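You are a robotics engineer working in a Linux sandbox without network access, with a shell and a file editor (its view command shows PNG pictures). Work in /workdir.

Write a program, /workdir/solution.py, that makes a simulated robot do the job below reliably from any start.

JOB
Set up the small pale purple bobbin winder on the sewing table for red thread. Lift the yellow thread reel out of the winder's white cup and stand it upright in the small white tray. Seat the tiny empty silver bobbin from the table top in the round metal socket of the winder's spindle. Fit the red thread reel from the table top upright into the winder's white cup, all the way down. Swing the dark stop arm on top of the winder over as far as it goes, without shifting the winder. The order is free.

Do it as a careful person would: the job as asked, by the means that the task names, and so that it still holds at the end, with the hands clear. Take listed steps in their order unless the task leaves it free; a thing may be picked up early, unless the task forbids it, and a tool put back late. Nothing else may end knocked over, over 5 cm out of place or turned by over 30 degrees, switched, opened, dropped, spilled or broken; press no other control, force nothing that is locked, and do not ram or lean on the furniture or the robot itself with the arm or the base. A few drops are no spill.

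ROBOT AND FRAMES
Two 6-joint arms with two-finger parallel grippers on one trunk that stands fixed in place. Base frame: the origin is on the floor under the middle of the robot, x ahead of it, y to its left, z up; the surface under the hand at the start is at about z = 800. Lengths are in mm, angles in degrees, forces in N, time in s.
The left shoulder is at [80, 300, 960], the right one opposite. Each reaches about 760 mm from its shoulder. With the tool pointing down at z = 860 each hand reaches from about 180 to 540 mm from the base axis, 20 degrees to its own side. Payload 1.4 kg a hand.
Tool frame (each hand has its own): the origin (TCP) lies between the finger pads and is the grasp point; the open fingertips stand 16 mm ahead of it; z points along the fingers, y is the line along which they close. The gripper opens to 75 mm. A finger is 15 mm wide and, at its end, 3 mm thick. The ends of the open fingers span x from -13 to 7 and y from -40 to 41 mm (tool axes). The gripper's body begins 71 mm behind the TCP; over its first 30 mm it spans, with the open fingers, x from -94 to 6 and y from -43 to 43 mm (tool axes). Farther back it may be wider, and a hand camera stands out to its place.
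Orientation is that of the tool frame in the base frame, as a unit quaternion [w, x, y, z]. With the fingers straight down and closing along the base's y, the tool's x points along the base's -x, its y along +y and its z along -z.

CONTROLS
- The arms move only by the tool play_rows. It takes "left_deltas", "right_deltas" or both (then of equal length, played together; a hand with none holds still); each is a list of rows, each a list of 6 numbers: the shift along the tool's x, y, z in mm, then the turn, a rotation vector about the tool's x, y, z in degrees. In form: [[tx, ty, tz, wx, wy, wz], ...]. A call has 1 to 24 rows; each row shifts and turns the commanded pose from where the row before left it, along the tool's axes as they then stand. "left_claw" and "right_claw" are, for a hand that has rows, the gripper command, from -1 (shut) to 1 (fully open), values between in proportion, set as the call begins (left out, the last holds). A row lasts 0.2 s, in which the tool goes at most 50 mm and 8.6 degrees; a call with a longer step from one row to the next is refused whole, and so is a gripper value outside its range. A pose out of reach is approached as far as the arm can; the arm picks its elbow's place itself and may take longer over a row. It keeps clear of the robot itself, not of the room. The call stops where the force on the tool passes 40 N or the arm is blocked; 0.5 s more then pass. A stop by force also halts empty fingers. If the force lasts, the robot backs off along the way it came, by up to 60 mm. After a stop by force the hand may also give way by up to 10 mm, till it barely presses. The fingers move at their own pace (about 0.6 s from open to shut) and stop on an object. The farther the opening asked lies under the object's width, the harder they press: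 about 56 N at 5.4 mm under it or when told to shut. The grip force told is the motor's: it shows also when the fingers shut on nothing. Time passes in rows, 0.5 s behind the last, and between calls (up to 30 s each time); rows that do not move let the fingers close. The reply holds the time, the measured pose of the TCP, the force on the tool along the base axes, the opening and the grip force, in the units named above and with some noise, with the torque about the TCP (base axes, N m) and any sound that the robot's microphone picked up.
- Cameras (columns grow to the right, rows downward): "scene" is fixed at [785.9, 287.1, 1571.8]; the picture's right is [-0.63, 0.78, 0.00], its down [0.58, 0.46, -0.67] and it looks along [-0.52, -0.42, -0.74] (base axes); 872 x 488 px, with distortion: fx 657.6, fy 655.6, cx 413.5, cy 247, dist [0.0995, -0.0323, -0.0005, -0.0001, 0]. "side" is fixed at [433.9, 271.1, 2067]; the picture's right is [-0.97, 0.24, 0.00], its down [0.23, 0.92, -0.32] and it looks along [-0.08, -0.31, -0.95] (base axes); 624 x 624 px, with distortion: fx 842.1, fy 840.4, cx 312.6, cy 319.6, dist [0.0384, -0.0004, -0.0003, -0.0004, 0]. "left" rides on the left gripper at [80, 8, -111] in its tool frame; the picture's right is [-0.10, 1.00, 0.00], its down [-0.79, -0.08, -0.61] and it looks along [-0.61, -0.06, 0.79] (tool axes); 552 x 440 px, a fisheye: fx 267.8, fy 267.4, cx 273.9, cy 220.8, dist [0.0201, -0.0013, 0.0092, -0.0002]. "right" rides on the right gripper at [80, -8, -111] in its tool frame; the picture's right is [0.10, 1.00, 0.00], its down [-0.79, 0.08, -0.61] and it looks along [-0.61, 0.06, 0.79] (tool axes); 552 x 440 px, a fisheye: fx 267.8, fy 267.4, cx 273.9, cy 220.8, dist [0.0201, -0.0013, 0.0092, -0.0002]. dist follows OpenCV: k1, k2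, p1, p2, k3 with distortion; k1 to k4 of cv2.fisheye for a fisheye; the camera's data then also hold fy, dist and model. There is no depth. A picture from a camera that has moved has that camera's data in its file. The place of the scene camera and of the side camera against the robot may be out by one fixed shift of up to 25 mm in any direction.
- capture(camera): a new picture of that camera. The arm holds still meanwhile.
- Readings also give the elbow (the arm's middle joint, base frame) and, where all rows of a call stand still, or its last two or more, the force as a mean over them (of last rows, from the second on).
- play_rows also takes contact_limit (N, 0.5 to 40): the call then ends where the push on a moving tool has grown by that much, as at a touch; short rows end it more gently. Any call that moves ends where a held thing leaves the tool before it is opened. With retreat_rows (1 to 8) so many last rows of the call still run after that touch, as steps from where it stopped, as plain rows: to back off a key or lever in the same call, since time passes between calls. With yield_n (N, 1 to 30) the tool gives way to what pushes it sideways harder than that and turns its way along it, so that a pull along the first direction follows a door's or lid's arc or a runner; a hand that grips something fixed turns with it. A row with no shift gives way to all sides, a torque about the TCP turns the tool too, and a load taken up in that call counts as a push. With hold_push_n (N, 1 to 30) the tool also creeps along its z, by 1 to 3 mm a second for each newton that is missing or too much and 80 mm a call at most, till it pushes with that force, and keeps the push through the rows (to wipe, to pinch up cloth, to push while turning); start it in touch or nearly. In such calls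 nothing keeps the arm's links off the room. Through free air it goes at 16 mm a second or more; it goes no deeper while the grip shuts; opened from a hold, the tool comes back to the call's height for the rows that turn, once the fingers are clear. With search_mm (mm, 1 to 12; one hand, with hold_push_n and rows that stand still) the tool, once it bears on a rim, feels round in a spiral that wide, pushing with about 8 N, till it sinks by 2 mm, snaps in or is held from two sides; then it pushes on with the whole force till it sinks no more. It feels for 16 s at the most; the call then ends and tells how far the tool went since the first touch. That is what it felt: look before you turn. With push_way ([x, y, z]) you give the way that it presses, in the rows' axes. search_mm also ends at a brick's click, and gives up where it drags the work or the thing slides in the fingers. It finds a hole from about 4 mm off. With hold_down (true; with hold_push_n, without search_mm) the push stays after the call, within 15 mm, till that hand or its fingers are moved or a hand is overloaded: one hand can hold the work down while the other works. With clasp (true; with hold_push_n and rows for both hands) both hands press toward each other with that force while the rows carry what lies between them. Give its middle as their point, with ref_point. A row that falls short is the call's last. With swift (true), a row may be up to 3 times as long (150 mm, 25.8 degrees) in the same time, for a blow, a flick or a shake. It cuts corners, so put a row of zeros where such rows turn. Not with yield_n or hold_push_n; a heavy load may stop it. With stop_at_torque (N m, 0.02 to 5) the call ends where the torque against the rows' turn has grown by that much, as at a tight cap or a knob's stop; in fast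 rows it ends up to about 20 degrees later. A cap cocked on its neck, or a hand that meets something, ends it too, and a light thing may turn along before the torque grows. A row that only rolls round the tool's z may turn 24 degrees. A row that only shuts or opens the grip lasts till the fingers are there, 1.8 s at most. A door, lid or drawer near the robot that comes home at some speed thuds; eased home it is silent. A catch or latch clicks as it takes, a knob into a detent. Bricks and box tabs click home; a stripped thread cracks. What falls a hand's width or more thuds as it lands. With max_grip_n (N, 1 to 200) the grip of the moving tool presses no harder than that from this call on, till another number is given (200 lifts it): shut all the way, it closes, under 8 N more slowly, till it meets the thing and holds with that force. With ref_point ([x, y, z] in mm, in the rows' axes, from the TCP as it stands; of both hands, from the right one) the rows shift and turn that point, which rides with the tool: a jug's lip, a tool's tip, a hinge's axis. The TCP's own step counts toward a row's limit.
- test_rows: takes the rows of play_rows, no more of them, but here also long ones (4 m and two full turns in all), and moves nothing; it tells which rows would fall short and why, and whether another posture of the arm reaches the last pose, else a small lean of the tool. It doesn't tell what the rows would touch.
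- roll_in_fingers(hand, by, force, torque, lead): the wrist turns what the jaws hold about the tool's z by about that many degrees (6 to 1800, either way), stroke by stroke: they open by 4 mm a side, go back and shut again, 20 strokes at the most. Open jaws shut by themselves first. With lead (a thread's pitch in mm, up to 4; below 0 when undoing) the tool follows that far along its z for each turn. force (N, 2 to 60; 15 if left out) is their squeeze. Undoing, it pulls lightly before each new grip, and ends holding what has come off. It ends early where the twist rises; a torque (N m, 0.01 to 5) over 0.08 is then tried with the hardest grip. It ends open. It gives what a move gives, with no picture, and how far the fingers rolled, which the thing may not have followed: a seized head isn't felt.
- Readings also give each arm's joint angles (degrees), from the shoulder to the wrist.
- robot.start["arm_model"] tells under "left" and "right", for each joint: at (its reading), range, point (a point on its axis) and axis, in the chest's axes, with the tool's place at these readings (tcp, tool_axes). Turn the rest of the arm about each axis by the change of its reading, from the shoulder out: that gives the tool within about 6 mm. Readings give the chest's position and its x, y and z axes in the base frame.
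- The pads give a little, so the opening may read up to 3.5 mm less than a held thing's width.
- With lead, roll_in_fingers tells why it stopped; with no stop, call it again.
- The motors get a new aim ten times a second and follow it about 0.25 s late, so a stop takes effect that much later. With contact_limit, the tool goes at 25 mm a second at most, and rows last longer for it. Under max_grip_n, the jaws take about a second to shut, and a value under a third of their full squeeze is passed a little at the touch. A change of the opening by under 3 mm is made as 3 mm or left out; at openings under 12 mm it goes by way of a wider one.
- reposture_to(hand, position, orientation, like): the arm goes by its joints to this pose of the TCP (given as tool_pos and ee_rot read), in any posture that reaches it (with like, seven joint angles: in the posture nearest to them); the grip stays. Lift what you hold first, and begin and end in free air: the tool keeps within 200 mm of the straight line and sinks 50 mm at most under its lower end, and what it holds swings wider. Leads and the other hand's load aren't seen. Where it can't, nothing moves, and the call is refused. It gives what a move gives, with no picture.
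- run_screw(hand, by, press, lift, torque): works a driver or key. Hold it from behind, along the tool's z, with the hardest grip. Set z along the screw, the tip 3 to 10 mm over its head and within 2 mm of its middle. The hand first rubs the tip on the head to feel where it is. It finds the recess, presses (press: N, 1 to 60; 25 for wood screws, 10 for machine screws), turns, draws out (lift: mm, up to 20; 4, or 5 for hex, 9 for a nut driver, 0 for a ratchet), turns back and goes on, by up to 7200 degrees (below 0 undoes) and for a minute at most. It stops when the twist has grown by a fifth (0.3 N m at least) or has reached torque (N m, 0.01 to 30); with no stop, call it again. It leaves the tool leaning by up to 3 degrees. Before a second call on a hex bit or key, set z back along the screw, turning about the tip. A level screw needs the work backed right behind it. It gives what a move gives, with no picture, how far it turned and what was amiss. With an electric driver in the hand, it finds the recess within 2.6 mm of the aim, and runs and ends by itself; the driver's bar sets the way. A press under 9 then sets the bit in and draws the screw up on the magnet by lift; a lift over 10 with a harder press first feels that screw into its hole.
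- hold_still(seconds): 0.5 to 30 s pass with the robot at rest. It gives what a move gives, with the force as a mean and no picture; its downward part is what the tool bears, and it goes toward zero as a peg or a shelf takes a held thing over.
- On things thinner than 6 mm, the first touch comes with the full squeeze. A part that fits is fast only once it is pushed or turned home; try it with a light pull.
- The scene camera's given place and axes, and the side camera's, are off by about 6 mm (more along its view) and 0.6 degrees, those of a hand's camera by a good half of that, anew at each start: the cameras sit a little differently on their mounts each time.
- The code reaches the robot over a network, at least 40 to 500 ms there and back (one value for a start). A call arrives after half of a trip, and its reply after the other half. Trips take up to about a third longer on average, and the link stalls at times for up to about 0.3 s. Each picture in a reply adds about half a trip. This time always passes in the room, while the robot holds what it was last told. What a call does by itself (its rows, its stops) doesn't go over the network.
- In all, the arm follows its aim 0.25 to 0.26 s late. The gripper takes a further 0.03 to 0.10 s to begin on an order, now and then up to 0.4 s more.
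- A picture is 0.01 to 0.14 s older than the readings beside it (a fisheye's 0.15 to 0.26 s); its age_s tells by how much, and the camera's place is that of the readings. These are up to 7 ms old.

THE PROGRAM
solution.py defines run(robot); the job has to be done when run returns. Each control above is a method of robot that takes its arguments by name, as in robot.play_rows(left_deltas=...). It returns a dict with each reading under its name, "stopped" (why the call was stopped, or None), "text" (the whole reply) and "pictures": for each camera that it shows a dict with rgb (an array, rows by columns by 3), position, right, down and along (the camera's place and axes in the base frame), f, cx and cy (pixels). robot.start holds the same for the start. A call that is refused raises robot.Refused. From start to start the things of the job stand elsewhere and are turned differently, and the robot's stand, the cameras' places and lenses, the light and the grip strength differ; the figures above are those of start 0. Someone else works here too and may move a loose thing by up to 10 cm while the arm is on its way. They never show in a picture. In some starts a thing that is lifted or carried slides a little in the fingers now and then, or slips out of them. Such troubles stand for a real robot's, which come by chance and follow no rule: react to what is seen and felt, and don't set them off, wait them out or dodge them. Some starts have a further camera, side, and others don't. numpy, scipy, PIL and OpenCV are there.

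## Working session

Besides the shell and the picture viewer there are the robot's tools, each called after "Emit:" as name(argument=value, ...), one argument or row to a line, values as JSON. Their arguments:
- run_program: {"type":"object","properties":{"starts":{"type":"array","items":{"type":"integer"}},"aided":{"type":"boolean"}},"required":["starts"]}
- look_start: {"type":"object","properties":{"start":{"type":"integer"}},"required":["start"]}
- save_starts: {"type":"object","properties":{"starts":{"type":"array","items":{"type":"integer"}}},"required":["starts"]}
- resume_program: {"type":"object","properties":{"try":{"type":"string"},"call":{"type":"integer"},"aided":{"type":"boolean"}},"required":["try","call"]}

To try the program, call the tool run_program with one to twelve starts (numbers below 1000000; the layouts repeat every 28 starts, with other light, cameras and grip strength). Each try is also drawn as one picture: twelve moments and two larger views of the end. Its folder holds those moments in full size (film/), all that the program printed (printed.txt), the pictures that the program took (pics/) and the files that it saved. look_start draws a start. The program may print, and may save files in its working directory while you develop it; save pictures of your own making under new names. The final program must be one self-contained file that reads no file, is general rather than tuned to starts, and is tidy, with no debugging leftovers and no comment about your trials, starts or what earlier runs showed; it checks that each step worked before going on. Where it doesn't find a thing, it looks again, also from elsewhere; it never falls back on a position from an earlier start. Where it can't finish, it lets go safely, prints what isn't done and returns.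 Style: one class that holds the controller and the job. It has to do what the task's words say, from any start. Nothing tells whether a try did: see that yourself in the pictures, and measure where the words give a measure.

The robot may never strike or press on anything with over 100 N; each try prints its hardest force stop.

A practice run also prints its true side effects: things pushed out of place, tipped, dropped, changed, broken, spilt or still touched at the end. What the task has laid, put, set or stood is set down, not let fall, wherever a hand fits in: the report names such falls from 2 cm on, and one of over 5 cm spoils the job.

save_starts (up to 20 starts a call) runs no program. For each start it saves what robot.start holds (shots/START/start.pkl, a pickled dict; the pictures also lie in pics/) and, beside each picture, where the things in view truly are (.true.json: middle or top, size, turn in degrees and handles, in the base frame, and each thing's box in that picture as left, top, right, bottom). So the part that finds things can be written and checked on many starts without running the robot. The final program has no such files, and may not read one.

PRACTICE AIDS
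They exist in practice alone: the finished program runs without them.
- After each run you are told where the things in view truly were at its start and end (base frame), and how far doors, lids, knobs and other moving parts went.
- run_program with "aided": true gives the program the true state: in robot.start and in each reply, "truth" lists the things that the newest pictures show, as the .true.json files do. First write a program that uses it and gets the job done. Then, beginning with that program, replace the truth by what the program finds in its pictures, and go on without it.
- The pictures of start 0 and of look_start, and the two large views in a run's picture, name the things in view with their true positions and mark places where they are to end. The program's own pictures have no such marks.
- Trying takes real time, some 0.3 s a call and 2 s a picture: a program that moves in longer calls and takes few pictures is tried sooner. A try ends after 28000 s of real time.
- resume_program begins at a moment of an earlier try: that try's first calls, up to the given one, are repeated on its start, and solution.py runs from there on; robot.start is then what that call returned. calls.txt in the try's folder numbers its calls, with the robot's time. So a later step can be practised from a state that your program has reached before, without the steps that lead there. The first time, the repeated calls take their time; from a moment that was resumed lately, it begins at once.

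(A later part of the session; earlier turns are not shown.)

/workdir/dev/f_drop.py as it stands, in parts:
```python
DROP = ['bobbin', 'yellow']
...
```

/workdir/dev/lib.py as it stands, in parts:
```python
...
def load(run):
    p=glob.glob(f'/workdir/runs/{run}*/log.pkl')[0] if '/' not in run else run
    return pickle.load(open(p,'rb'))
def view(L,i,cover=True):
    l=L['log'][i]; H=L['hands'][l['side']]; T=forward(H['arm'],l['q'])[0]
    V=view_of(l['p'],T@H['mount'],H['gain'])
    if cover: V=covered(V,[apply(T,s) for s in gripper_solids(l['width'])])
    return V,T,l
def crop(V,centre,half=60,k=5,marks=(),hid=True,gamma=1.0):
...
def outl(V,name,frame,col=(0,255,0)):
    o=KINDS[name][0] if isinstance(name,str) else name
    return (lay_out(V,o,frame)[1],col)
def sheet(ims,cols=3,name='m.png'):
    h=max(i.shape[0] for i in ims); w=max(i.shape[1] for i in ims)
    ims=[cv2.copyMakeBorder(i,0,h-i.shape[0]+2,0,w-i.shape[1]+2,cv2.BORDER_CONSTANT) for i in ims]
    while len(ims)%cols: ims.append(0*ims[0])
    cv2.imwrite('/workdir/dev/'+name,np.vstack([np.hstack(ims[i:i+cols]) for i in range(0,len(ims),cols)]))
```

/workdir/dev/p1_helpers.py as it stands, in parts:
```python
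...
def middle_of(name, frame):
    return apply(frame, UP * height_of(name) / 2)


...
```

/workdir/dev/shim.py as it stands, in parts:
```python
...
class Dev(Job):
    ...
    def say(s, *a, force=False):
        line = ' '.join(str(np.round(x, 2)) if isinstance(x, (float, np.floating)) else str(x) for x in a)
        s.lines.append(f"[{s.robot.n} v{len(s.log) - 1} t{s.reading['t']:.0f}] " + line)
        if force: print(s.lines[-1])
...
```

Emit:
run_program(
  starts=[32,34,35,36,37,38],
  aided=true,
)

```text
start 32: the program ran to its end; ended at 268 s after 232 calls; force stops 0; side effects: none; picture: runs/020_start32/film.png
truly, at the start (base frame, mm): thread reel middle [590.0, -85.0, 883.0], turned 90.0 degrees; bobbin tray top [420.0, -160.0, 803.0], turned 90.0 degrees; empty bobbin middle [347.0, 55.0, 806.0], turned 110.0 degrees; winder spindle top [590.0, -160.0, 858.0], turned -90.0 degrees; thread reel middle [516.0, -437.0, 828.0], turned 26.0 degrees; winder reel cup top [590.0, -85.0, 855.0], turned -90.0 degrees; bobbin winder stop arm middle [580.0, -203.0, 867.0], turned to 0.0 degrees (shut 0.0, open 25.0); bobbin tray middle [420.0, -160.0, 807.0], turned 90.0 degrees; bobbin winder power switch middle [520.0, -195.0, 829.0], turned to -0.0 degrees (shut 0.0, open 24.0); wound bobbin middle [575.0, 300.0, 866.0], turned 90.0 degrees; sewing machine power switch middle [535.0, 140.0, 832.0], turned to -0.0 degrees (shut 0.0, open 24.0); bobbin winder spindle middle [590.0, -160.0, 858.0], turned to -0.0 degrees (shut 0.0, open 360.0); sewing machine stitch dial middle [590.0, 160.0, 940.0], turned to -60.0 degrees (shut -60.0, open 60.0); bobbin winder middle [580.0, -140.0, 834.0], turned -90.0 degrees; sewing machine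 middle [642.0, 328.0, 953.0], turned -90.0 degrees; sewing machine start key middle [598.0, 430.0, 975.0], slid to -0.0 (shut 0.0, open 3.0)
truly, at the end (base frame, mm): thread reel middle [421.0, -160.0, 832.0], turned 61.0 degrees; bobbin tray top [421.0, -160.0, 803.0], turned 90.0 degrees; empty bobbin middle [591.0, -160.0, 864.0], turned 73.0 degrees; winder spindle top [590.0, -160.0, 858.0], turned -85.0 degrees; thread reel middle [588.0, -86.0, 883.0], turned 89.0 degrees; winder reel cup top [590.0, -85.0, 855.0], turned -90.0 degrees; bobbin winder stop arm middle [583.0, -191.0, 867.0], turned to 25.0 degrees (shut 0.0, open 25.0); bobbin tray middle [421.0, -160.0, 807.0], turned 90.0 degrees; bobbin winder power switch middle [520.0, -195.0, 829.0], turned to -0.0 degrees (shut 0.0, open 24.0); sewing machine start key middle [598.0, 430.0, 975.0], slid to -0.0 (shut 0.0, open 3.0); bobbin winder spindle middle [590.0, -160.0, 858.0], turned to 4.7 degrees (shut 0.0, open 360.0); bobbin winder middle [580.0, -140.0, 834.0], turned -90.0 degrees; wound bobbin middle [575.0, 300.0, 866.0], turned 90.0 degrees; sewing machine needle bar middle [638.0, 430.0, 917.0], slid to -0.0 (shut 0.0, open 18.0); sewing machine presser foot middle [656.0, 470.0, 914.0], slid to 11.9 (shut 0.0, open 12.0); sewing machine middle [642.0, 328.0, 953.0], turned -90.0 degrees
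truly, parts that move: bobbin winder stop arm turns from 0 (shut) to 25 (open) degrees: 0 at the start, 0 to 25 on the way, 25 at the end; bobbin winder power switch turns from 0 (shut) to 24 (open) degrees: -0 at the start, -0 to -0 on the way, -0 at the end; sewing machine power switch turns from 0 (shut) to 24 (open) degrees: -0 at the start, -0 to -0 on the way, -0 at the end; bobbin winder spindle turns from 0 (shut) to 360 (open) degrees: -0 at the start, -0 to 8.1 on the way, 4.7 at the end; sewing machine stitch dial turns from -60 (shut) to 60 (open) degrees: -60 at the start, -60 to -60 on the way, -60 at the end; sewing machine start key slides from 0 (shut) to 3 (open) mm: -0 at the start, -0 to -0 on the way, -0 at the end; sewing machine needle bar slides from 0 (shut) to 18 (open) mm: -0 at the start, -0 to -0 on the way, -0 at the end; sewing machine presser foot slides from 0 (shut) to 12 (open) mm: 11.9 at the start, 11.9 to 11.9 on the way, 11.9 at the end
[36 v10 t50] DROP bobbin 0.53 [460.  -63.6 950.1]
[39 v10 t54] < put bobbin False
[111 v26 t129] DROP yellow 0.53 [ 484.2 -130.3  947. ]
[114 v26 t133] < put yellow False

start 34: the program ran to its end; ended at 1679 s after 1069 calls; force stops 0; side effects: none; picture: runs/020_start34/film.png
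truly, at the start (base frame, mm): thread reel middle [590.0, -35.0, 883.0], turned 90.0 degrees; bobbin tray top [420.0, -110.0, 803.0], turned 90.0 degrees; empty bobbin middle [430.0, 131.0, 806.0], turned 5.0 degrees; winder spindle top [590.0, -110.0, 858.0], turned -90.0 degrees; thread reel middle [460.0, -359.0, 828.0], turned 111.0 degrees; winder reel cup top [590.0, -35.0, 855.0], turned -90.0 degrees; bobbin winder stop arm middle [580.0, -153.0, 867.0], turned to 0.0 degrees (shut 0.0, open 25.0); sewing machine power switch middle [535.0, 190.0, 832.0], turned to -0.0 degrees (shut 0.0, open 24.0); wound bobbin middle [575.0, 350.0, 866.0], turned 90.0 degrees; bobbin winder power switch middle [520.0, -145.0, 829.0], turned to -0.0 degrees (shut 0.0, open 24.0); bobbin tray middle [420.0, -110.0, 807.0], turned 90.0 degrees; sewing machine stitch dial middle [590.0, 210.0, 940.0], turned to -60.0 degrees (shut -60.0, open 60.0); sewing machine middle [642.0, 378.0, 953.0], turned -90.0 degrees; sewing machine speed dial middle [590.0, 205.0, 1040.0], turned to -60.0 degrees (shut -60.0, open 60.0); bobbin winder spindle middle [590.0, -110.0, 858.0], turned to -0.0 degrees (shut 0.0, open 360.0); sewing machine start key middle [598.0, 480.0, 975.0], slid to -0.0 (shut 0.0, open 3.0)
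truly, at the end (base frame, mm): thread reel middle [414.0, -112.0, 832.0], turned 99.0 degrees; bobbin tray top [411.0, -116.0, 803.0], turned 90.0 degrees; empty bobbin middle [383.0, -300.0, 806.0], turned -19.0 degrees; winder spindle top [590.0, -110.0, 858.0], turned -90.0 degrees; thread reel middle [588.0, -36.0, 883.0], turned 146.0 degrees; winder reel cup top [590.0, -35.0, 855.0], turned -90.0 degrees; bobbin winder stop arm middle [583.0, -141.0, 867.0], turned to 25.0 degrees (shut 0.0, open 25.0); bobbin tray middle [411.0, -116.0, 807.0], turned 90.0 degrees; bobbin winder power switch middle [520.0, -145.0, 829.0], turned to -0.0 degrees (shut 0.0, open 24.0); sewing machine start key middle [598.0, 480.0, 975.0], slid to -0.0 (shut 0.0, open 3.0); wound bobbin middle [575.0, 350.0, 866.0], turned 90.0 degrees; bobbin winder spindle middle [590.0, -110.0, 858.0], turned to 0.0 degrees (shut 0.0, open 360.0); bobbin winder middle [580.0, -90.0, 834.0], turned -90.0 degrees; sewing machine needle bar middle [638.0, 480.0, 917.0], slid to -0.0 (shut 0.0, open 18.0); sewing machine power switch middle [535.0, 190.0, 832.0], turned to -0.0 degrees (shut 0.0, open 24.0); sewing machine stitch dial middle [590.0, 210.0, 940.0], turned to -60.0 degrees (shut -60.0, open 60.0)
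truly, parts that move: bobbin winder stop arm turns from 0 (shut) to 25 (open) degrees: 0 at the start, 0 to 25 on the way, 25 at the end; sewing machine power switch turns from 0 (shut) to 24 (open) degrees: -0 at the start, -0 to -0 on the way, -0 at the end; bobbin winder power switch turns from 0 (shut) to 24 (open) degrees: -0 at the start, -0 to -0 on the way, -0 at the end; sewing machine stitch dial turns from -60 (shut) to 60 (open) degrees: -60 at the start, -60 to -60 on the way, -60 at the end; sewing machine speed dial turns from -60 (shut) to 60 (open) degrees: -60 at the start, -60 to -60 on the way, -60 at the end; bobbin winder spindle turns from 0 (shut) to 360 (open) degrees: -0 at the start, -0 to -0 on the way, 0 at the end; sewing machine start key slides from 0 (shut) to 3 (open) mm: -0 at the start, -0 to -0 on the way, -0 at the end; sewing machine needle bar slides from 0 (shut) to 18 (open) mm: -0 at the start, -0 to -0 on the way, -0 at the end
[35 v10 t53] DROP bobbin 0.69 [523.7 -34.8 951. ]
[38 v10 t58] < put bobbin False
[79 v16 t121] < pick bobbin False
[106 v20 t167] < pick bobbin False
[125 v25 t196] < pick bobbin False
[163 v33 t259] < pick bobbin False
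[180 v38 t289] < pick bobbin False
[198 v43 t321] < pick bobbin False
[202 v44 t330] < inspect bobbin False
[218 v49 t356] < pick bobbin False
[232 v53 t383] < pick bobbin False
[243 v56 t404] < pick bobbin False
[255 v60 t423] < pick bobbin False
[264 v63 t435] < pick bobbin False
[273 v66 t447] < pick bobbin False
[326 v84 t528] < find bobbin False
[329 v85 t534] < inspect bobbin False
[344 v89 t557] < pick bobbin False
[381 v101 t616] < pick bobbin False
[428 v117 t691] < find bobbin False
[431 v118 t696] < inspect bobbin False
[454 v122 t728] DROP yellow 0.69 [460.3 -82.7 951.8]
[457 v122 t733] < put yellow False
[593 v160 t909] < pick bobbin False
[610 v165 t934] < pick bobbin False
[623 v169 t959] < pick bobbin False
[649 v177 t1002] < pick bobbin False
[660 v180 t1020] < pick bobbin False
[686 v184 t1056] < pick bobbin False
[717 v192 t1103] < pick bobbin False
[767 v208 t1187] < pick bobbin False
[771 v209 t1196] < inspect bobbin False
[784 v213 t1214] < pick bobbin False
[794 v216 t1231] < pick bobbin False
[812 v221 t1263] < pick bobbin False
[828 v226 t1289] < pick bobbin False
[846 v232 t1317] < pick bobbin False
[893 v248 t1390] < find bobbin False
[896 v249 t1394] < inspect bobbin False
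[914 v255 t1420] < pick bobbin False
[924 v258 t1436] < pick bobbin False
[940 v263 t1461] < pick bobbin False
[950 v266 t1478] < pick bobbin False
[986 v273 t1534] < pick bobbin False
[1002 v277 t1565] < pick bobbin False
[1016 v280 t1591] < pick bobbin False
[1059 v289 t1661] < inspect bobbin False
Not done: the empty bobbin is not seated in the spindle's socket

start 35: the program ran to its end; ended at 280 s after 238 calls; force stops 0; side effects: thread reel tipped; picture: runs/020_start35/film.png
truly, at the start (base frame, mm): thread reel middle [540.0, -35.0, 883.0], turned 90.0 degrees; bobbin tray top [370.0, -110.0, 803.0], turned 90.0 degrees; empty bobbin middle [444.0, 135.0, 806.0], turned 92.0 degrees; winder spindle top [540.0, -110.0, 858.0], turned -90.0 degrees; thread reel middle [530.0, -304.0, 828.0], turned -5.0 degrees; winder reel cup top [540.0, -35.0, 855.0], turned -90.0 degrees; bobbin winder stop arm middle [530.0, -153.0, 867.0], turned to 0.0 degrees (shut 0.0, open 25.0); wound bobbin middle [525.0, 350.0, 866.0], turned 90.0 degrees; sewing machine power switch middle [485.0, 190.0, 832.0], turned to -0.0 degrees (shut 0.0, open 24.0); sewing machine stitch dial middle [540.0, 210.0, 940.0], turned to -60.0 degrees (shut -60.0, open 60.0); bobbin winder power switch middle [470.0, -145.0, 829.0], turned to -0.0 degrees (shut 0.0, open 24.0); sewing machine middle [592.0, 378.0, 953.0], turned -90.0 degrees; bobbin tray middle [370.0, -110.0, 807.0], turned 90.0 degrees; sewing machine speed dial middle [540.0, 205.0, 1040.0], turned to -60.0 degrees (shut -60.0, open 60.0); bobbin winder spindle middle [540.0, -110.0, 858.0], turned to -0.0 degrees (shut 0.0, open 360.0); sewing machine start key middle [548.0, 480.0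, 975.0], slid to -0.0 (shut 0.0, open 3.0)
truly, at the end (base frame, mm): thread reel middle [373.0, -109.0, 832.0], turned 52.0 degrees; bobbin tray top [371.0, -109.0, 803.0], turned 90.0 degrees; empty bobbin middle [541.0, -110.0, 864.0], turned 56.0 degrees; winder spindle top [540.0, -110.0, 858.0], turned -93.0 degrees; thread reel middle [538.0, -35.0, 883.0], turned 24.0 degrees; winder reel cup top [540.0, -35.0, 855.0], turned -90.0 degrees; bobbin winder stop arm middle [533.0, -141.0, 867.0], turned to 25.0 degrees (shut 0.0, open 25.0); bobbin winder power switch middle [470.0, -145.0, 829.0], turned to -0.0 degrees (shut 0.0, open 24.0); bobbin tray middle [371.0, -109.0, 807.0], turned 90.0 degrees; sewing machine start key middle [548.0, 480.0, 975.0], slid to -0.0 (shut 0.0, open 3.0); wound bobbin middle [525.0, 350.0, 866.0], turned 90.0 degrees; bobbin winder spindle middle [540.0, -110.0, 858.0], turned to -2.6 degrees (shut 0.0, open 360.0); sewing machine needle bar middle [588.0, 480.0, 917.0], slid to -0.0 (shut 0.0, open 18.0); bobbin winder middle [530.0, -90.0, 834.0], turned -90.0 degrees; sewing machine middle [592.0, 378.0, 953.0], turned -90.0 degrees; sewing machine stitch dial middle [540.0, 210.0, 940.0], turned to -60.0 degrees (shut -60.0, open 60.0)
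truly, parts that move: bobbin winder stop arm turns from 0 (shut) to 25 (open) degrees: 0 at the start, 0 to 25 on the way, 25 at the end; sewing machine power switch turns from 0 (shut) to 24 (open) degrees: -0 at the start, -0 to -0 on the way, -0 at the end; sewing machine stitch dial turns from -60 (shut) to 60 (open) degrees: -60 at the start, -60 to -60 on the way, -60 at the end; bobbin winder power switch turns from 0 (shut) to 24 (open) degrees: -0 at the start, -0 to -0 on the way, -0 at the end; sewing machine speed dial turns from -60 (shut) to 60 (open) degrees: -60 at the start, -60 to -60 on the way, -60 at the end; bobbin winder spindle turns from 0 (shut) to 360 (open) degrees: -0 at the start, -3.1 to -0 on the way, -2.6 at the end; sewing machine start key slides from 0 (shut) to 3 (open) mm: -0 at the start, -0 to -0 on the way, -0 at the end; sewing machine needle bar slides from 0 (shut) to 18 (open) mm: -0 at the start, -0 to -0 on the way, -0 at the end
[36 v10 t47] DROP bobbin 0.15 [446.8  90.1 948.8]
[39 v10 t52] < put bobbin False
[109 v26 t129] DROP yellow 0.15 [502.8 -53.4 952.3]
[112 v26 t134] < put yellow False

start 36: the program ran to its end; ended at 641 s after 502 calls; force stops 0; side effects: bobbin on the floor; thread reel was dropped, not set down; picture: runs/020_start36/film.png
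truly, at the start (base frame, mm): thread reel middle [590.0, -85.0, 883.0], turned 90.0 degrees; bobbin tray top [420.0, -160.0, 803.0], turned 90.0 degrees; empty bobbin middle [434.0, 74.0, 806.0], turned -15.0 degrees; winder spindle top [590.0, -160.0, 858.0], turned -90.0 degrees; thread reel middle [609.0, -293.0, 828.0], turned -131.0 degrees; winder reel cup top [590.0, -85.0, 855.0], turned -90.0 degrees; bobbin winder stop arm middle [580.0, -203.0, 867.0], turned to 0.0 degrees (shut 0.0, open 25.0); bobbin tray middle [420.0, -160.0, 807.0], turned 90.0 degrees; bobbin winder power switch middle [520.0, -195.0, 829.0], turned to -0.0 degrees (shut 0.0, open 24.0); wound bobbin middle [575.0, 300.0, 866.0], turned 90.0 degrees; sewing machine power switch middle [535.0, 140.0, 832.0], turned to -0.0 degrees (shut 0.0, open 24.0); bobbin winder spindle middle [590.0, -160.0, 858.0], turned to -0.0 degrees (shut 0.0, open 360.0); sewing machine stitch dial middle [590.0, 160.0, 940.0], turned to -60.0 degrees (shut -60.0, open 60.0); sewing machine middle [642.0, 328.0, 953.0], turned -90.0 degrees; bobbin winder middle [580.0, -140.0, 834.0], turned -90.0 degrees; sewing machine start key middle [598.0, 430.0, 975.0], slid to -0.0 (shut 0.0, open 3.0)
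truly, at the end (base frame, mm): thread reel middle [398.0, -152.0, 832.0], turned 101.0 degrees; bobbin tray top [394.0, -155.0, 803.0], turned 89.0 degrees; empty bobbin middle [341.0, -194.0, 6.0], turned -21.0 degrees; winder spindle top [590.0, -160.0, 858.0], turned -90.0 degrees; thread reel middle [588.0, -86.0, 883.0], turned -110.0 degrees; winder reel cup top [590.0, -85.0, 855.0], turned -90.0 degrees; bobbin winder stop arm middle [583.0, -191.0, 867.0], turned to 25.0 degrees (shut 0.0, open 25.0); bobbin tray middle [394.0, -155.0, 807.0], turned 89.0 degrees; bobbin winder power switch middle [520.0, -195.0, 829.0], turned to -0.0 degrees (shut 0.0, open 24.0); sewing machine start key middle [598.0, 430.0, 975.0], slid to -0.0 (shut 0.0, open 3.0); bobbin winder spindle middle [590.0, -160.0, 858.0], turned to 0.0 degrees (shut 0.0, open 360.0); bobbin winder middle [580.0, -140.0, 834.0], turned -90.0 degrees; wound bobbin middle [575.0, 300.0, 866.0], turned 90.0 degrees; sewing machine needle bar middle [638.0, 430.0, 917.0], slid to -0.0 (shut 0.0, open 18.0); sewing machine presser foot middle [656.0, 470.0, 914.0], slid to 11.9 (shut 0.0, open 12.0); sewing machine middle [642.0, 328.0, 953.0], turned -90.0 degrees
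truly, parts that move: bobbin winder stop arm turns from 0 (shut) to 25 (open) degrees: 0 at the start, 0 to 25 on the way, 25 at the end; bobbin winder power switch turns from 0 (shut) to 24 (open) degrees: -0 at the start, -0 to -0 on the way, -0 at the end; sewing machine power switch turns from 0 (shut) to 24 (open) degrees: -0 at the start, -0 to -0 on the way, -0 at the end; bobbin winder spindle turns from 0 (shut) to 360 (open) degrees: -0 at the start, -0 to -0 on the way, 0 at the end; sewing machine stitch dial turns from -60 (shut) to 60 (open) degrees: -60 at the start, -60 to -60 on the way, -60 at the end; sewing machine start key slides from 0 (shut) to 3 (open) mm: -0 at the start, -0 to -0 on the way, -0 at the end; sewing machine needle bar slides from 0 (shut) to 18 (open) mm: -0 at the start, -0 to -0 on the way, -0 at the end; sewing machine presser foot slides from 0 (shut) to 12 (open) mm: 11.9 at the start, 11.9 to 11.9 on the way, 11.9 at the end
[35 v10 t51] DROP bobbin 0.86 [ 562.5 -128.4  950.6]
[38 v10 t56] < put bobbin False
[92 v19 t127] < pick bobbin False
[128 v31 t176] < find bobbin False
[131 v32 t181] < inspect bobbin False
[163 v43 t222] < find bobbin False
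[166 v44 t227] < inspect bobbin False
[201 v56 t273] < find bobbin False
[204 v57 t278] < inspect bobbin False
[233 v61 t311] DROP yellow 0.86 [ 438.4 -152.4  953.3]
[236 v61 t316] < put yellow False
[259 v66 t339] < pick yellow False
[419 v113 t527] < find bobbin False
[422 v114 t532] < inspect bobbin False
[454 v125 t574] < find bobbin False
[457 v126 t579] < inspect bobbin False
[489 v137 t621] < find bobbin False
[492 v138 t626] < inspect bobbin False
Not done: the empty bobbin is not seated in the spindle's socket

start 37: the program ran to its end; ended at 226 s after 212 calls; force stops 0; side effects: none; picture: runs/020_start37/film.png
truly, at the start (base frame, mm): thread reel middle [540.0, -35.0, 883.0], turned 90.0 degrees; bobbin tray top [370.0, -110.0, 803.0], turned 90.0 degrees; empty bobbin middle [331.0, 42.0, 806.0], turned 134.0 degrees; winder spindle top [540.0, -110.0, 858.0], turned -90.0 degrees; thread reel middle [517.0, -262.0, 828.0], turned -141.0 degrees; winder reel cup top [540.0, -35.0, 855.0], turned -90.0 degrees; bobbin winder stop arm middle [530.0, -153.0, 867.0], turned to 0.0 degrees (shut 0.0, open 25.0); wound bobbin middle [525.0, 350.0, 866.0], turned 90.0 degrees; sewing machine power switch middle [485.0, 190.0, 832.0], turned to -0.0 degrees (shut 0.0, open 24.0); sewing machine stitch dial middle [540.0, 210.0, 940.0], turned to -60.0 degrees (shut -60.0, open 60.0); bobbin winder power switch middle [470.0, -145.0, 829.0], turned to -0.0 degrees (shut 0.0, open 24.0); sewing machine middle [592.0, 378.0, 953.0], turned -90.0 degrees; bobbin tray middle [370.0, -110.0, 807.0], turned 90.0 degrees; sewing machine speed dial middle [540.0, 205.0, 1040.0], turned to -60.0 degrees (shut -60.0, open 60.0);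 bobbin winder spindle middle [540.0, -110.0, 858.0], turned to -0.0 degrees (shut 0.0, open 360.0); sewing machine start key middle [548.0, 480.0, 975.0], slid to -0.0 (shut 0.0, open 3.0)
truly, at the end (base frame, mm): thread reel middle [375.0, -104.0, 832.0], turned 99.0 degrees; bobbin tray top [370.0, -110.0, 803.0], turned 90.0 degrees; empty bobbin middle [540.0, -110.0, 864.0], turned 95.0 degrees; winder spindle top [540.0, -110.0, 858.0], turned -101.0 degrees; thread reel middle [539.0, -35.0, 883.0], turned -117.0 degrees; winder reel cup top [540.0, -35.0, 855.0], turned -90.0 degrees; bobbin winder stop arm middle [533.0, -141.0, 867.0], turned to 25.0 degrees (shut 0.0, open 25.0); bobbin winder power switch middle [470.0, -145.0, 829.0], turned to -0.0 degrees (shut 0.0, open 24.0); bobbin tray middle [370.0, -110.0, 807.0], turned 90.0 degrees; sewing machine start key middle [548.0, 480.0, 975.0], slid to -0.0 (shut 0.0, open 3.0); wound bobbin middle [525.0, 350.0, 866.0], turned 90.0 degrees; bobbin winder spindle middle [540.0, -110.0, 858.0], turned to -10.9 degrees (shut 0.0, open 360.0); sewing machine needle bar middle [588.0, 480.0, 917.0], slid to -0.0 (shut 0.0, open 18.0); bobbin winder middle [530.0, -90.0, 834.0], turned -90.0 degrees; sewing machine middle [592.0, 378.0, 953.0], turned -90.0 degrees; sewing machine stitch dial middle [540.0, 210.0, 940.0], turned to -60.0 degrees (shut -60.0, open 60.0)
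truly, parts that move: bobbin winder stop arm turns from 0 (shut) to 25 (open) degrees: 0 at the start, 0 to 25 on the way, 25 at the end; sewing machine power switch turns from 0 (shut) to 24 (open) degrees: -0 at the start, -0 to -0 on the way, -0 at the end; sewing machine stitch dial turns from -60 (shut) to 60 (open) degrees: -60 at the start, -60 to -60 on the way, -60 at the end; bobbin winder power switch turns from 0 (shut) to 24 (open) degrees: -0 at the start, -0 to -0 on the way, -0 at the end; sewing machine speed dial turns from -60 (shut) to 60 (open) degrees: -60 at the start, -60 to -60 on the way, -60 at the end; bobbin winder spindle turns from 0 (shut) to 360 (open) degrees: -0 at the start, -10.9 to -0 on the way, -10.9 at the end; sewing machine start key slides from 0 (shut) to 3 (open) mm: -0 at the start, -0 to -0 on the way, -0 at the end; sewing machine needle bar slides from 0 (shut) to 18 (open) mm: -0 at the start, -0 to -0 on the way, -0 at the end
[36 v10 t43] DROP bobbin -0.17 [312.2  37.7 898. ]
[39 v10 t48] < put bobbin False
[94 v25 t103] DROP yellow -0.17 [519.5 -36.5 937.9]
[97 v25 t107] < put yellow False

start 38: the program ran to its end; ended at 500 s after 405 calls; force stops 0; side effects: bobbin on the floor; picture: runs/020_start38/film.png
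truly, at the start (base frame, mm): thread reel middle [590.0, -35.0, 883.0], turned 90.0 degrees; bobbin tray top [420.0, -110.0, 803.0], turned 90.0 degrees; empty bobbin middle [421.0, 129.0, 806.0], turned 99.0 degrees; winder spindle top [590.0, -110.0, 858.0], turned -90.0 degrees; thread reel middle [419.0, -253.0, 828.0], turned -116.0 degrees; winder reel cup top [590.0, -35.0, 855.0], turned -90.0 degrees; bobbin winder stop arm middle [580.0, -153.0, 867.0], turned to 0.0 degrees (shut 0.0, open 25.0); sewing machine power switch middle [535.0, 190.0, 832.0], turned to -0.0 degrees (shut 0.0, open 24.0); bobbin winder power switch middle [520.0, -145.0, 829.0], turned to -0.0 degrees (shut 0.0, open 24.0); bobbin tray middle [420.0, -110.0, 807.0], turned 90.0 degrees; sewing machine stitch dial middle [590.0, 210.0, 940.0], turned to -60.0 degrees (shut -60.0, open 60.0); sewing machine middle [642.0, 378.0, 953.0], turned -90.0 degrees; sewing machine speed dial middle [590.0, 205.0, 1040.0], turned to -60.0 degrees (shut -60.0, open 60.0); bobbin winder spindle middle [590.0, -110.0, 858.0], turned to -0.0 degrees (shut 0.0, open 360.0); sewing machine start key middle [598.0, 480.0, 975.0], slid to -0.0 (shut 0.0, open 3.0); bobbin winder middle [580.0, -90.0, 834.0], turned -90.0 degrees
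truly, at the end (base frame, mm): thread reel middle [422.0, -109.0, 832.0], turned 93.0 degrees; bobbin tray top [420.0, -110.0, 803.0], turned 90.0 degrees; empty bobbin middle [165.0, 86.0, 6.0], turned 171.0 degrees; winder spindle top [590.0, -110.0, 858.0], turned -90.0 degrees; thread reel middle [590.0, -34.0, 883.0], turned -96.0 degrees; winder reel cup top [590.0, -35.0, 855.0], turned -90.0 degrees; bobbin winder stop arm middle [583.0, -141.0, 867.0], turned to 25.0 degrees (shut 0.0, open 25.0); bobbin tray middle [420.0, -110.0, 807.0], turned 90.0 degrees; bobbin winder power switch middle [520.0, -145.0, 829.0], turned to -0.0 degrees (shut 0.0, open 24.0); sewing machine start key middle [598.0, 480.0, 975.0], slid to -0.0 (shut 0.0, open 3.0); wound bobbin middle [575.0, 350.0, 866.0], turned 90.0 degrees; bobbin winder spindle middle [590.0, -110.0, 858.0], turned to 0.0 degrees (shut 0.0, open 360.0); bobbin winder middle [580.0, -90.0, 834.0], turned -90.0 degrees; sewing machine needle bar middle [638.0, 480.0, 917.0], slid to -0.0 (shut 0.0, open 18.0); sewing machine power switch middle [535.0, 190.0, 832.0], turned to -0.0 degrees (shut 0.0, open 24.0); sewing machine middle [642.0, 378.0, 953.0], turned -90.0 degrees
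truly, parts that move: bobbin winder stop arm turns from 0 (shut) to 25 (open) degrees: 0 at the start, 0 to 25 on the way, 25 at the end; sewing machine power switch turns from 0 (shut) to 24 (open) degrees: -0 at the start, -0 to -0 on the way, -0 at the end; bobbin winder power switch turns from 0 (shut) to 24 (open) degrees: -0 at the start, -0 to -0 on the way, -0 at the end; sewing machine stitch dial turns from -60 (shut) to 60 (open) degrees: -60 at the start, -60 to -60 on the way, -60 at the end; sewing machine speed dial turns from -60 (shut) to 60 (open) degrees: -60 at the start, -60 to -60 on the way, -60 at the end; bobbin winder spindle turns from 0 (shut) to 360 (open) degrees: -0 at the start, -0 to -0 on the way, 0 at the end; sewing machine start key slides from 0 (shut) to 3 (open) mm: -0 at the start, -0 to -0 on the way, -0 at the end; sewing machine needle bar slides from 0 (shut) to 18 (open) mm: -0 at the start, -0 to -0 on the way, -0 at the end
[36 v10 t48] DROP bobbin 0.35 [470.1  36.  948.4]
[39 v10 t52] < put bobbin False
[71 v21 t93] < find bobbin False
[74 v22 t98] < inspect bobbin False
[109 v34 t142] < find bobbin False
[112 v35 t147] < inspect bobbin False
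[147 v47 t193] < find bobbin False
[150 v48 t198] < inspect bobbin False
[168 v52 t218] DROP yellow 0.35 [523.2 -67.6 951.6]
[171 v52 t222] < put yellow False
[319 v94 t384] < find bobbin False
[322 v95 t390] < inspect bobbin False
[357 v107 t435] < find bobbin False
[360 v108 t439] < inspect bobbin False
[392 v119 t480] < find bobbin False
[395 v120 t485] < inspect bobbin False
Not done: the empty bobbin is not seated in the spindle's socket
```

```bash
cd /workdir/dev; cat > dr.sh <<'E'
#!/bin/sh
# dr.sh RUN name [lines]: log after the drop of a thing
sed -n "/DROP $2/,/< put $2 True/p" /workdir/runs/$1/say.txt | grep -v -E '\] (>|track winder)|free_hand|release|settle' | sed -E 's/ +/ /g; s/\[ /[/g' | cut -c1-125 | head -${3:-40}
E
chmod +x dr.sh; for a in "34 bobbin 45" "36 bobbin 24" "36 yellow 30" "35 yellow 22" "38 bobbin 5"; do set -- $a; echo "== $a"; ./dr.sh 020_start$1 $2 $3; done
cat > tr.py <<'E'
from lib import *
L=load('/workdir/runs/'+sys.argv[1]+'/log.pkl'); nm=sys.argv[2]
for i in range(int(sys.argv[3]),int(sys.argv[4])):
    T=L['log'][i]['truth'] or []
    print(i,[(np.array(t['centre']).round(1).tolist(),t.get('tilt'),t.get('yaw')) for t in T if t['name']==nm and 'centre' in t])
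E
python tr.py 020_start34 'empty bobbin' 10 34;python tr.py 020_start36 'empty bobbin' 10 22
```

```text
== 34 bobbin 45
[35 v10 t53] DROP bobbin 0.69 [523.7 -34.8 951. ]
[38 v10 t58] < put bobbin False
[40 v11 t59] spot bobbin none
[43 v12 t64] spot bobbin [443.6 -268.7 810.3] lean 90 0.72 44 321
[46 v13 t69] spot bobbin [451.6 -269.8 810.3] lean 90 0.69 46 233
[46 v13 t69] < find bobbin True
[46 v13 t69] resting bobbin angle 55 [461. -259.9 805.7] lean 10
[52 v14 t80] track bobbin True [448.2 -269.2 784.5] [-3.4 0.6 -25.8] (0.77, 44) lean 92 
[63 v15 t94] track bobbin True [446.9 -269.6 795.9] [-0.3 -1.5 -3.5] (0.63, 42) lean 93 
[79 v16 t121] < pick bobbin False
[79 v16 t121] < move_out bobbin True
[81 v17 t123] spot bobbin none
[85 v18 t132] spot bobbin [448. -272.4 810.2] lean 90 0.76 51 299
[88 v19 t136] spot bobbin [450.4 -269.9 810.2] lean 90 0.76 51 211
[88 v19 t136] < find bobbin True
[88 v19 t136] resting bobbin angle 128 [380. -300. 810.3] lean 90
[106 v20 t167] < pick bobbin False
[106 v20 t167] < move_out bobbin True
[108 v21 t169] spot bobbin [447.5 -270.4 810. ] lean 90 0.83 35 169
[111 v22 t175] spot bobbin [451.7 -269.4 810.2] lean 90 0.87 58 232
[111 v22 t175] < find bobbin True
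[111 v22 t175] resting bobbin angle 128 [380. -300. 810.3] lean 90
[117 v23 t186] track bobbin True [447.5 -269.4 809.5] [-4.2 0. -0.7] (0.85, 45) lean 92 
[121 v24 t191] track bobbin True [447.7 -271.4 810.5] [0.3 -1.8 0.9] (0.67, 33) lean 94 
[125 v25 t196] track bobbin False [447.7 -270.5 810.1] [0. 0. 0.] (0.47, 23) lean 94 
[125 v25 t196] < pick bobbin False
[125 v25 t196] < move_out bobbin True
[127 v26 t197] spot bobbin none
[131 v27 t206] spot bobbin [452.7 -270.6 810.2] lean 90 0.6 38 327
[134 v28 t210] spot bobbin [451.1 -269.6 810.2] lean 90 0.78 52 232
[134 v28 t210] < find bobbin True
[134 v28 t210] resting bobbin angle 128 [380. -300. 810.3] lean 90
[142 v29 t223] track bobbin True [447.4 -268.2 809. ] [-3.6 1.3 -1.1] (0.81, 43) lean 92 
[145 v30 t227] track bobbin True [447.8 -264.4 807.7] [0.4 4.1 -1.5] (0.63, 31) lean 94 
[149 v31 t231] track bobbin True [448.1 -267.7 809.8] [0.6 -0.8 1.1] (0.78, 35) lean 94 
[151 v32 t233] track bobbin True [447.9 -268.2 809.9] [0.3 -0.4 0.5] (0.73, 33) lean 94 
[153 v32 t237] < pick bobbin True
[153 v32 t237] resting bobbin angle 128 [380. -300. 810.3] lean 90
[160 v32 t256] < move_out bobbin True
[160 v32 t256] resting bobbin angle 55 [381. -300. 805.7] lean 10
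[163 v33 t259] < pick bobbin False
[163 v33 t259] < move_out bobbin True
[165 v34 t260] spot bobbin [400.8 -183. 810.3] lean 90 0.97 35 140
[168 v35 t268] spot bobbin none
[171 v36 t272] spot bobbin [379.4 -307.8 810.3] lean 90 0.72 48 287
== 36 bobbin 24
[35 v10 t51] DROP bobbin 0.86 [562.5 -128.4 950.6]
[38 v10 t56] < put bobbin False
[40 v11 t57] spot bobbin [487.9 -52.5 810.2] lean 90 0.9 57 237
[43 v12 t60] spot bobbin [485.2 -50.6 810.3] lean 90 0.8 47 224
[43 v12 t60] < find bobbin True
[43 v12 t60] resting bobbin angle 128 [380. -300. 810.3] lean 90
[47 v13 t66] track bobbin True [485.1 -52.1 810.6] [-0.2 -1.5 0.3] (0.88, 45) lean 93 
[50 v14 t69] track bobbin True [483.8 -50.4 810.9] [-1.3 1.7 0.4] (0.92, 45) lean 93 
[53 v15 t72] track bobbin True [484.6 -49.2 810.2] [0.5 2.2 -0.8] (0.79, 37) lean 91 
[60 v16 t78] track bobbin True [484.3 -49.4 810.2] [0.1 1.3 -0.4] (0.87, 39) lean 91 
[62 v16 t82] < pick bobbin True
[62 v16 t82] resting bobbin angle 128 [380. -300. 810.3] lean 90
[68 v16 t95] < move_out bobbin True
[68 v16 t95] resting bobbin angle 55 [381. -300. 805.7] lean 10
[73 v17 t104] track bobbin True [372.4 -311.3 773.5] [-4.7 -6.3 -36.8] (0.84, 56) lean 92 
[76 v18 t107] track bobbin True [374.3 -306.9 808.5] [0.1 3.3 11.9] (0.7, 47) lean 92 
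[92 v19 t127] < pick bobbin False
[92 v19 t127] < move_out bobbin True
[94 v20 t128] spot bobbin none
[95 v20 t128] SOUND ['heard: thud, thud']
[98 v21 t136] spot bobbin none
[101 v22 t140] spot bobbin none
[104 v23 t143] spot bobbin none
[107 v24 t146] spot bobbin [371.5 -99.6 810.3] lean 90 0.91 30 265
== 36 yellow 30
[233 v61 t311] DROP yellow 0.86 [438.4 -152.4 953.3]
[234 v61 t311] SOUND ['heard: thud']
[236 v61 t316] < put yellow False
[238 v62 t317] spot yellow [441.6 -145.7 803.2] lean 0 0.62 46 236
[241 v63 t319] spot yellow [441.3 -145.6 803.1] lean 0 0.57 42 237
[241 v63 t319] < find yellow True
[241 v63 t319] plan yellow right (22, 38)
[248 v64 t328] track yellow True [444.1 -144.5 799.6] [2.8 1.1 -3.5] (0.64, 47) lean 0 
[252 v65 t332] track yellow True [445.4 -145.4 799.6] [2.2 -0.4 -1. ] (0.43, 32) lean 0 
[259 v66 t339] track yellow False [444.1 -145.4 800.2] [0. 0. 0.] (0.41, 30) lean 0 
[259 v66 t339] < pick yellow False
[261 v67 t340] spot yellow none
[264 v68 t345] spot yellow [439. -154.7 803.7] lean 0 0.58 43 360
[267 v69 t349] spot yellow [441.6 -146. 803.3] lean 0 0.62 46 244
[267 v69 t349] < find yellow True
[267 v69 t349] plan yellow right (22, 38)
[272 v70 t355] track yellow True [444.4 -145.1 799.6] [2.8 0.9 -3.6] (0.61, 45) lean 0 
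[276 v71 t360] track yellow True [445.1 -145.4 799.8] [1.7 0.2 -0.8] (0.43, 32) lean 0 
[278 v72 t361] track yellow True [444.7 -145.6 799.9] [0.5 -0. -0.3] (0.43, 32) lean 0 
[280 v72 t365] < pick yellow True
[282 v73 t366] held yellow w 25.2 [0.7 0.1 -0.6] (0.73, 37) tip [-3.3 -0. 30. ]
[285 v74 t369] held yellow w 25.2 [-0.5 0.7 -1.3] (0.74, 37) tip [-2.1 -0. 29.4]
[285 v74 t369] track tray False [421.1 -159.2 798.9] [0. 0. 0.] (0.31, 17) me [0.7 0.6 28. ]
[288 v75 t373] track tray False [421.1 -159.2 798.9] [0. 0. 0.] (0.31, 16) me [0.6 0.1 104.4]
[290 v76 t374] spot tray [395.3 -155.2 798.9] lean 0 0.81 35 230
[293 v77 t377] spot tray [395.2 -153.6 798.6] lean 0 0.84 46 241
[293 v77 t377] < find tray True
[296 v78 t381] held yellow w 25.2 [-0.5 0.5 -0.8] (0.55, 27) tip [-1.2 -0. 28.9]
[296 v78 t381] track tray True [395.8 -153.7 798.4] [0.7 -0.2 -0.2] (0.98, 52) me [-1.8 1.7 29.4]
[299 v79 t384] track tray True [396.4 -155.2 798.4] [0.5 -1.5 0. ] (0.98, 53) me [0.7 2.2 7.9]
== 35 yellow 22
[109 v26 t129] DROP yellow 0.15 [502.8 -53.4 952.3]
[112 v26 t134] < put yellow False
[114 v27 t134] spot yellow none
[117 v28 t139] spot yellow none
[120 v29 t143] spot yellow [430.8 -64.9 800. ] lean 0 0.48 30 352
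[123 v30 t147] spot yellow [430.3 -62.7 800.2] lean 0 0.76 39 235
[123 v30 t147] < find yellow True
[123 v30 t147] plan yellow right (33, 38)
[128 v31 t153] track yellow True [430.6 -63.3 800.7] [0.3 -0.6 0.5] (0.81, 60) lean 0 
[138 v32 t164] track yellow True [431. -64.9 800.5] [0.3 -1.7 -0.1] (0.64, 47) lean 0 
[140 v33 t165] track yellow True [430.8 -64.9 800.6] [-0.5 -1. 0.4] (0.65, 48) lean 0 
[142 v33 t169] < pick yellow True
[144 v34 t170] held yellow w 25.2 [-0.5 0.7 -0.8] (0.86, 43) tip [0.5 0. 29.9]
[147 v35 t174] held yellow w 25.2 [-0.1 -0. 0.2] (0.58, 29) tip [0.5 0. 29.9]
[147 v35 t174] track tray True [364.5 -112.1 798.9] [0.3 -0.7 -0.7] (0.93, 50) me [-1.2 1.9 29. ]
[150 v36 t177] track tray True [364.7 -111.2 799.3] [0.2 0.9 0.4] (0.96, 51) me [1.2 -0.2 6.5]
[153 v37 t180] track tray True [364.5 -112.8 799.6] [-0.2 -1.6 0.3] (0.96, 52) me [0.5 0.7 0.5]
[156 v37 t185] < put yellow True
== 38 bobbin 5
[36 v10 t48] DROP bobbin 0.35 [470.1 36. 948.4]
[37 v10 t48] SOUND ['heard: thud, thud']
[39 v10 t52] < put bobbin False
[41 v11 t53] spot bobbin none
[44 v12 t58] spot bobbin none
10 [([430.0, 131.0, 827.0], 1, 7.0)]
11 [([457.0, -269.0, 810.0], 90, -11.0)]
12 [([457.0, -269.0, 810.0], 90, -11.0)]
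13 [([457.0, -269.0, 810.0], 90, -11.0)]
14 [([457.0, -269.0, 810.0], 90, -11.0)]
15 [([457.0, -269.0, 810.0], 90, -11.0)]
16 [([457.0, -269.0, 810.0], 90, -11.0)]
17 [([457.0, -269.0, 810.0], 90, -11.0)]
18 [([457.0, -269.0, 810.0], 90, -11.0)]
19 [([457.0, -269.0, 810.0], 90, -11.0)]
20 [([457.0, -269.0, 810.0], 90, -11.0)]
21 [([457.0, -269.0, 810.0], 90, -11.0)]
22 [([457.0, -269.0, 810.0], 90, -11.0)]
23 [([457.0, -269.0, 810.0], 90, -11.0)]
24 [([457.0, -269.0, 810.0], 90, -11.0)]
25 [([457.0, -269.0, 810.0], 90, -11.0)]
26 [([457.0, -269.0, 810.0], 90, -11.0)]
27 [([457.0, -269.0, 810.0], 90, -11.0)]
28 [([457.0, -269.0, 810.0], 90, -11.0)]
29 [([457.0, -269.0, 810.0], 90, -11.0)]
30 [([457.0, -269.0, 810.0], 90, -11.0)]
31 [([457.0, -269.0, 810.0], 90, -11.0)]
32 [([457.0, -269.0, 810.0], 90, -11.0)]
33 [([384.0, -302.0, 810.0], 90, -151.0)]
10 [([433.0, 73.0, 827.0], 0, -16.0)]
11 [([489.0, -48.0, 810.0], 90, -49.0)]
12 [([489.0, -48.0, 810.0], 90, -49.0)]
13 [([489.0, -48.0, 810.0], 90, -49.0)]
14 [([489.0, -48.0, 810.0], 90, -49.0)]
15 [([489.0, -48.0, 810.0], 90, -49.0)]
16 [([489.0, -48.0, 810.0], 90, -49.0)]
17 [([378.0, -301.0, 810.0], 90, -29.0)]
18 [([378.0, -301.0, 810.0], 90, -29.0)]
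19 [([378.0, -301.0, 810.0], 90, -29.0)]
20 [([378.0, -301.0, 810.0], 90, -29.0)]
21 [([341.0, -194.0, 6.0], 0, -21.0)]
```

```bash
cd /workdir/dev; python tr.py 019_start29 'thread reel' 27 45 | awk 'NR==1||NR==6||NR==9||NR>16'; python tr.py 019_start31 'thread reel' 33 52 | awk 'NR==1||NR==5||NR==8||NR>17'; python tr.py 020_start35 'thread reel' 31 33;  python tr.py 020_start32 'thread reel' 27 33; python - <<'E'
from lib import *
ims=[]
for run,i,nm in (('020_start35',23,'yellow'),('020_start35',32,'yellow'),('019_start29',29,'red'),('019_start29',32,'red'),('019_start31',34,'red'),('019_start31',37,'red'),('019_start29',36,'red'),('019_start31',41,'red'),('019_start29',24,'red')):
    L=load('/workdir/runs/'+run+'/log.pkl'); V,T,l=view(L,i)
    ims.append(crop(V,middle_of(nm,l['places'][nm]),60,3,hid=False))
sheet(ims,3)
E
```

```text
27 [([424.0, -108.0, 832.0], 0, 91.0), ([585.0, -253.0, 814.0], 90, -2.0)]
32 [([424.0, -108.0, 832.0], 0, 91.0), ([378.0, -299.0, 814.0], 90, 180.0)]
35 [([424.0, -108.0, 832.0], 0, 91.0), ([374.0, -284.0, 828.0], 180, 38.0)]
43 [([424.0, -108.0, 832.0], 0, 91.0), ([588.0, -36.0, 883.0], 180, 61.0)]
44 [([424.0, -108.0, 832.0], 0, 91.0), ([588.0, -36.0, 883.0], 180, 61.0)]
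33 [([425.0, -107.0, 832.0], 0, 91.0), ([564.0, -84.0, 869.0], 90, 155.0)]
37 [([425.0, -107.0, 832.0], 0, 91.0), ([375.0, -241.0, 814.0], 90, 151.0)]
40 [([425.0, -107.0, 832.0], 0, 91.0), ([373.0, -240.0, 828.0], 0, -38.0)]
50 [([425.0, -107.0, 832.0], 0, 91.0), ([588.0, -35.0, 883.0], 0, -23.0)]
51 [([425.0, -107.0, 832.0], 0, 91.0), ([588.0, -35.0, 883.0], 0, -23.0)]
31 [([437.0, -61.0, 828.0], 180, 53.0), ([530.0, -304.0, 828.0], 0, -5.0)]
32 [([437.0, -61.0, 828.0], 180, 53.0), ([530.0, -304.0, 828.0], 0, -5.0)]
27 [([484.0, -123.0, 828.0], 0, 61.0), ([516.0, -437.0, 828.0], 0, 26.0)]
28 [([484.0, -123.0, 828.0], 0, 61.0), ([516.0, -437.0, 828.0], 0, 26.0)]
29 [([484.0, -123.0, 828.0], 0, 61.0), ([516.0, -437.0, 828.0], 0, 26.0)]
30 [([484.0, -123.0, 828.0], 0, 61.0), ([516.0, -437.0, 828.0], 0, 26.0)]
31 [([484.0, -123.0, 828.0], 0, 61.0), ([516.0, -437.0, 828.0], 0, 26.0)]
32 [([484.0, -123.0, 828.0], 0, 61.0), ([516.0, -437.0, 828.0], 0, 26.0)]
```

View /workdir/dev/m.png

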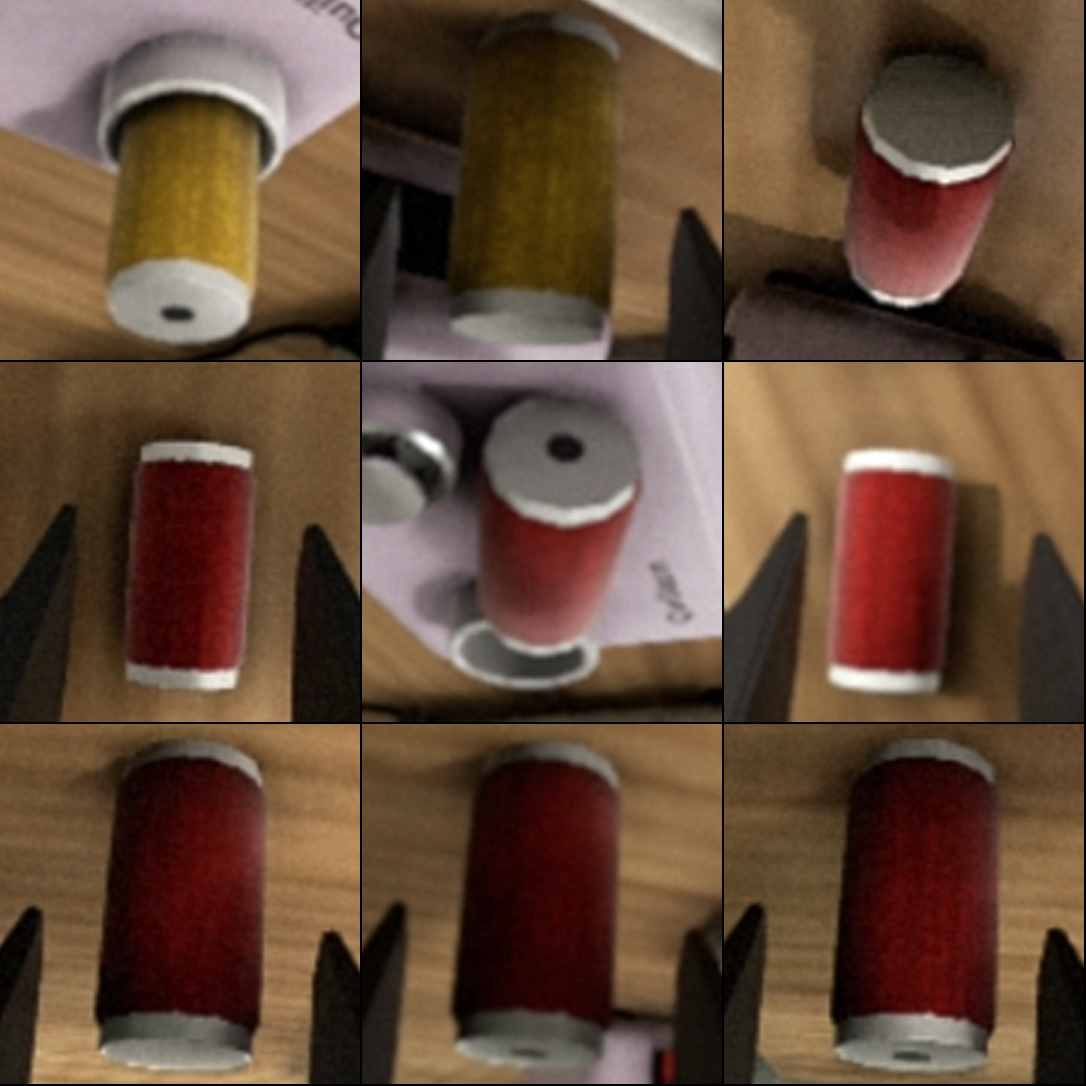

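```bash
cd /workdir/dev; grep -E 'settle.*False' ../runs/020_start34/say.txt | sed -E 's/ +/ /g' | head -14;  python - <<'E'
from lib import *
L=load('/workdir/runs/020_start34/log.pkl')
for m in L['moves']:
    if 88<m['n']<100: print(m['n'],m['path'][-1].round(1),(m['q']-m['path'][-1]).round(2),len(m['path']))
ims=[]
for i in (14,15,23,25,29,31):
    V,T,l=view(L,i); f=l['places']['bobbin']
    ims.append(crop(V,middle_of('bobbin',f),36,5,[outl(V,'bobbin',f)]))
sheet(ims,3)
E
```

```text
[77 v15 t120] settle 14 [-4.4 -2.1 20.1 -0.6 0.8 0.1] False
[104 v19 t166] settle 14 [ 1.5 -0.3 0.1 -0.1 -0.2 0. ] False
[161 v32 t258] settle 0 [ -1.2 0.5 -1.8 -51.4 93.9 144.7] False
[684 v183 t1055] settle 14 [ 2.1 1.1 3. -0. -1.5 -0.3] False
[984 v272 t1533] settle 14 [ 5.1 1.5 4.1 0.1 -1.9 -0.3] False
90 [ -6.1  27.3  98.6  48.6  53.8 -82.5] [-0.36  4.29  1.54 -3.04  0.05  0.57] 16
91 [ -6.1  27.3  98.6  48.6  53.8 -82.5] [ 0.06  2.86  0.66 -2.2   0.06 -0.07] 5
92 [ -6.1  27.3  98.6  48.6  53.8 -82.5] [-0.11  2.44  0.18 -1.91 -0.03  0.65] 3
93 [ -6.1  27.3  98.6  48.6  53.8 -82.5] [-0.1   2.65  0.25 -1.69 -0.12 -0.1 ] 3
94 [ -6.1  27.3  98.6  48.6  53.8 -82.5] [-0.02  2.51 -0.15 -1.43 -0.17  0.42] 3
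95 [ -6.1  27.3  98.6  48.6  53.8 -82.5] [ 0.    1.96  1.66 -1.2   0.07 -0.25] 2
96 [ -6.1  27.3  98.6  48.6  53.8 -82.5] [-0.11  1.72  0.09 -0.97 -0.02  0.78] 3
97 [ -6.1  27.3  98.6  48.6  53.8 -82.5] [ 0.05  1.7  -0.04 -0.57 -0.03 -0.17] 2
98 [ -6.1  27.3  98.6  48.6  53.8 -82.5] [-0.13  1.33  1.03 -0.68 -0.08  0.57] 2
99 [ -6.1  27.3  98.6  48.6  53.8 -82.5] [ 0.05  1.28 -0.16 -0.58 -0.02  0.  ] 2
```

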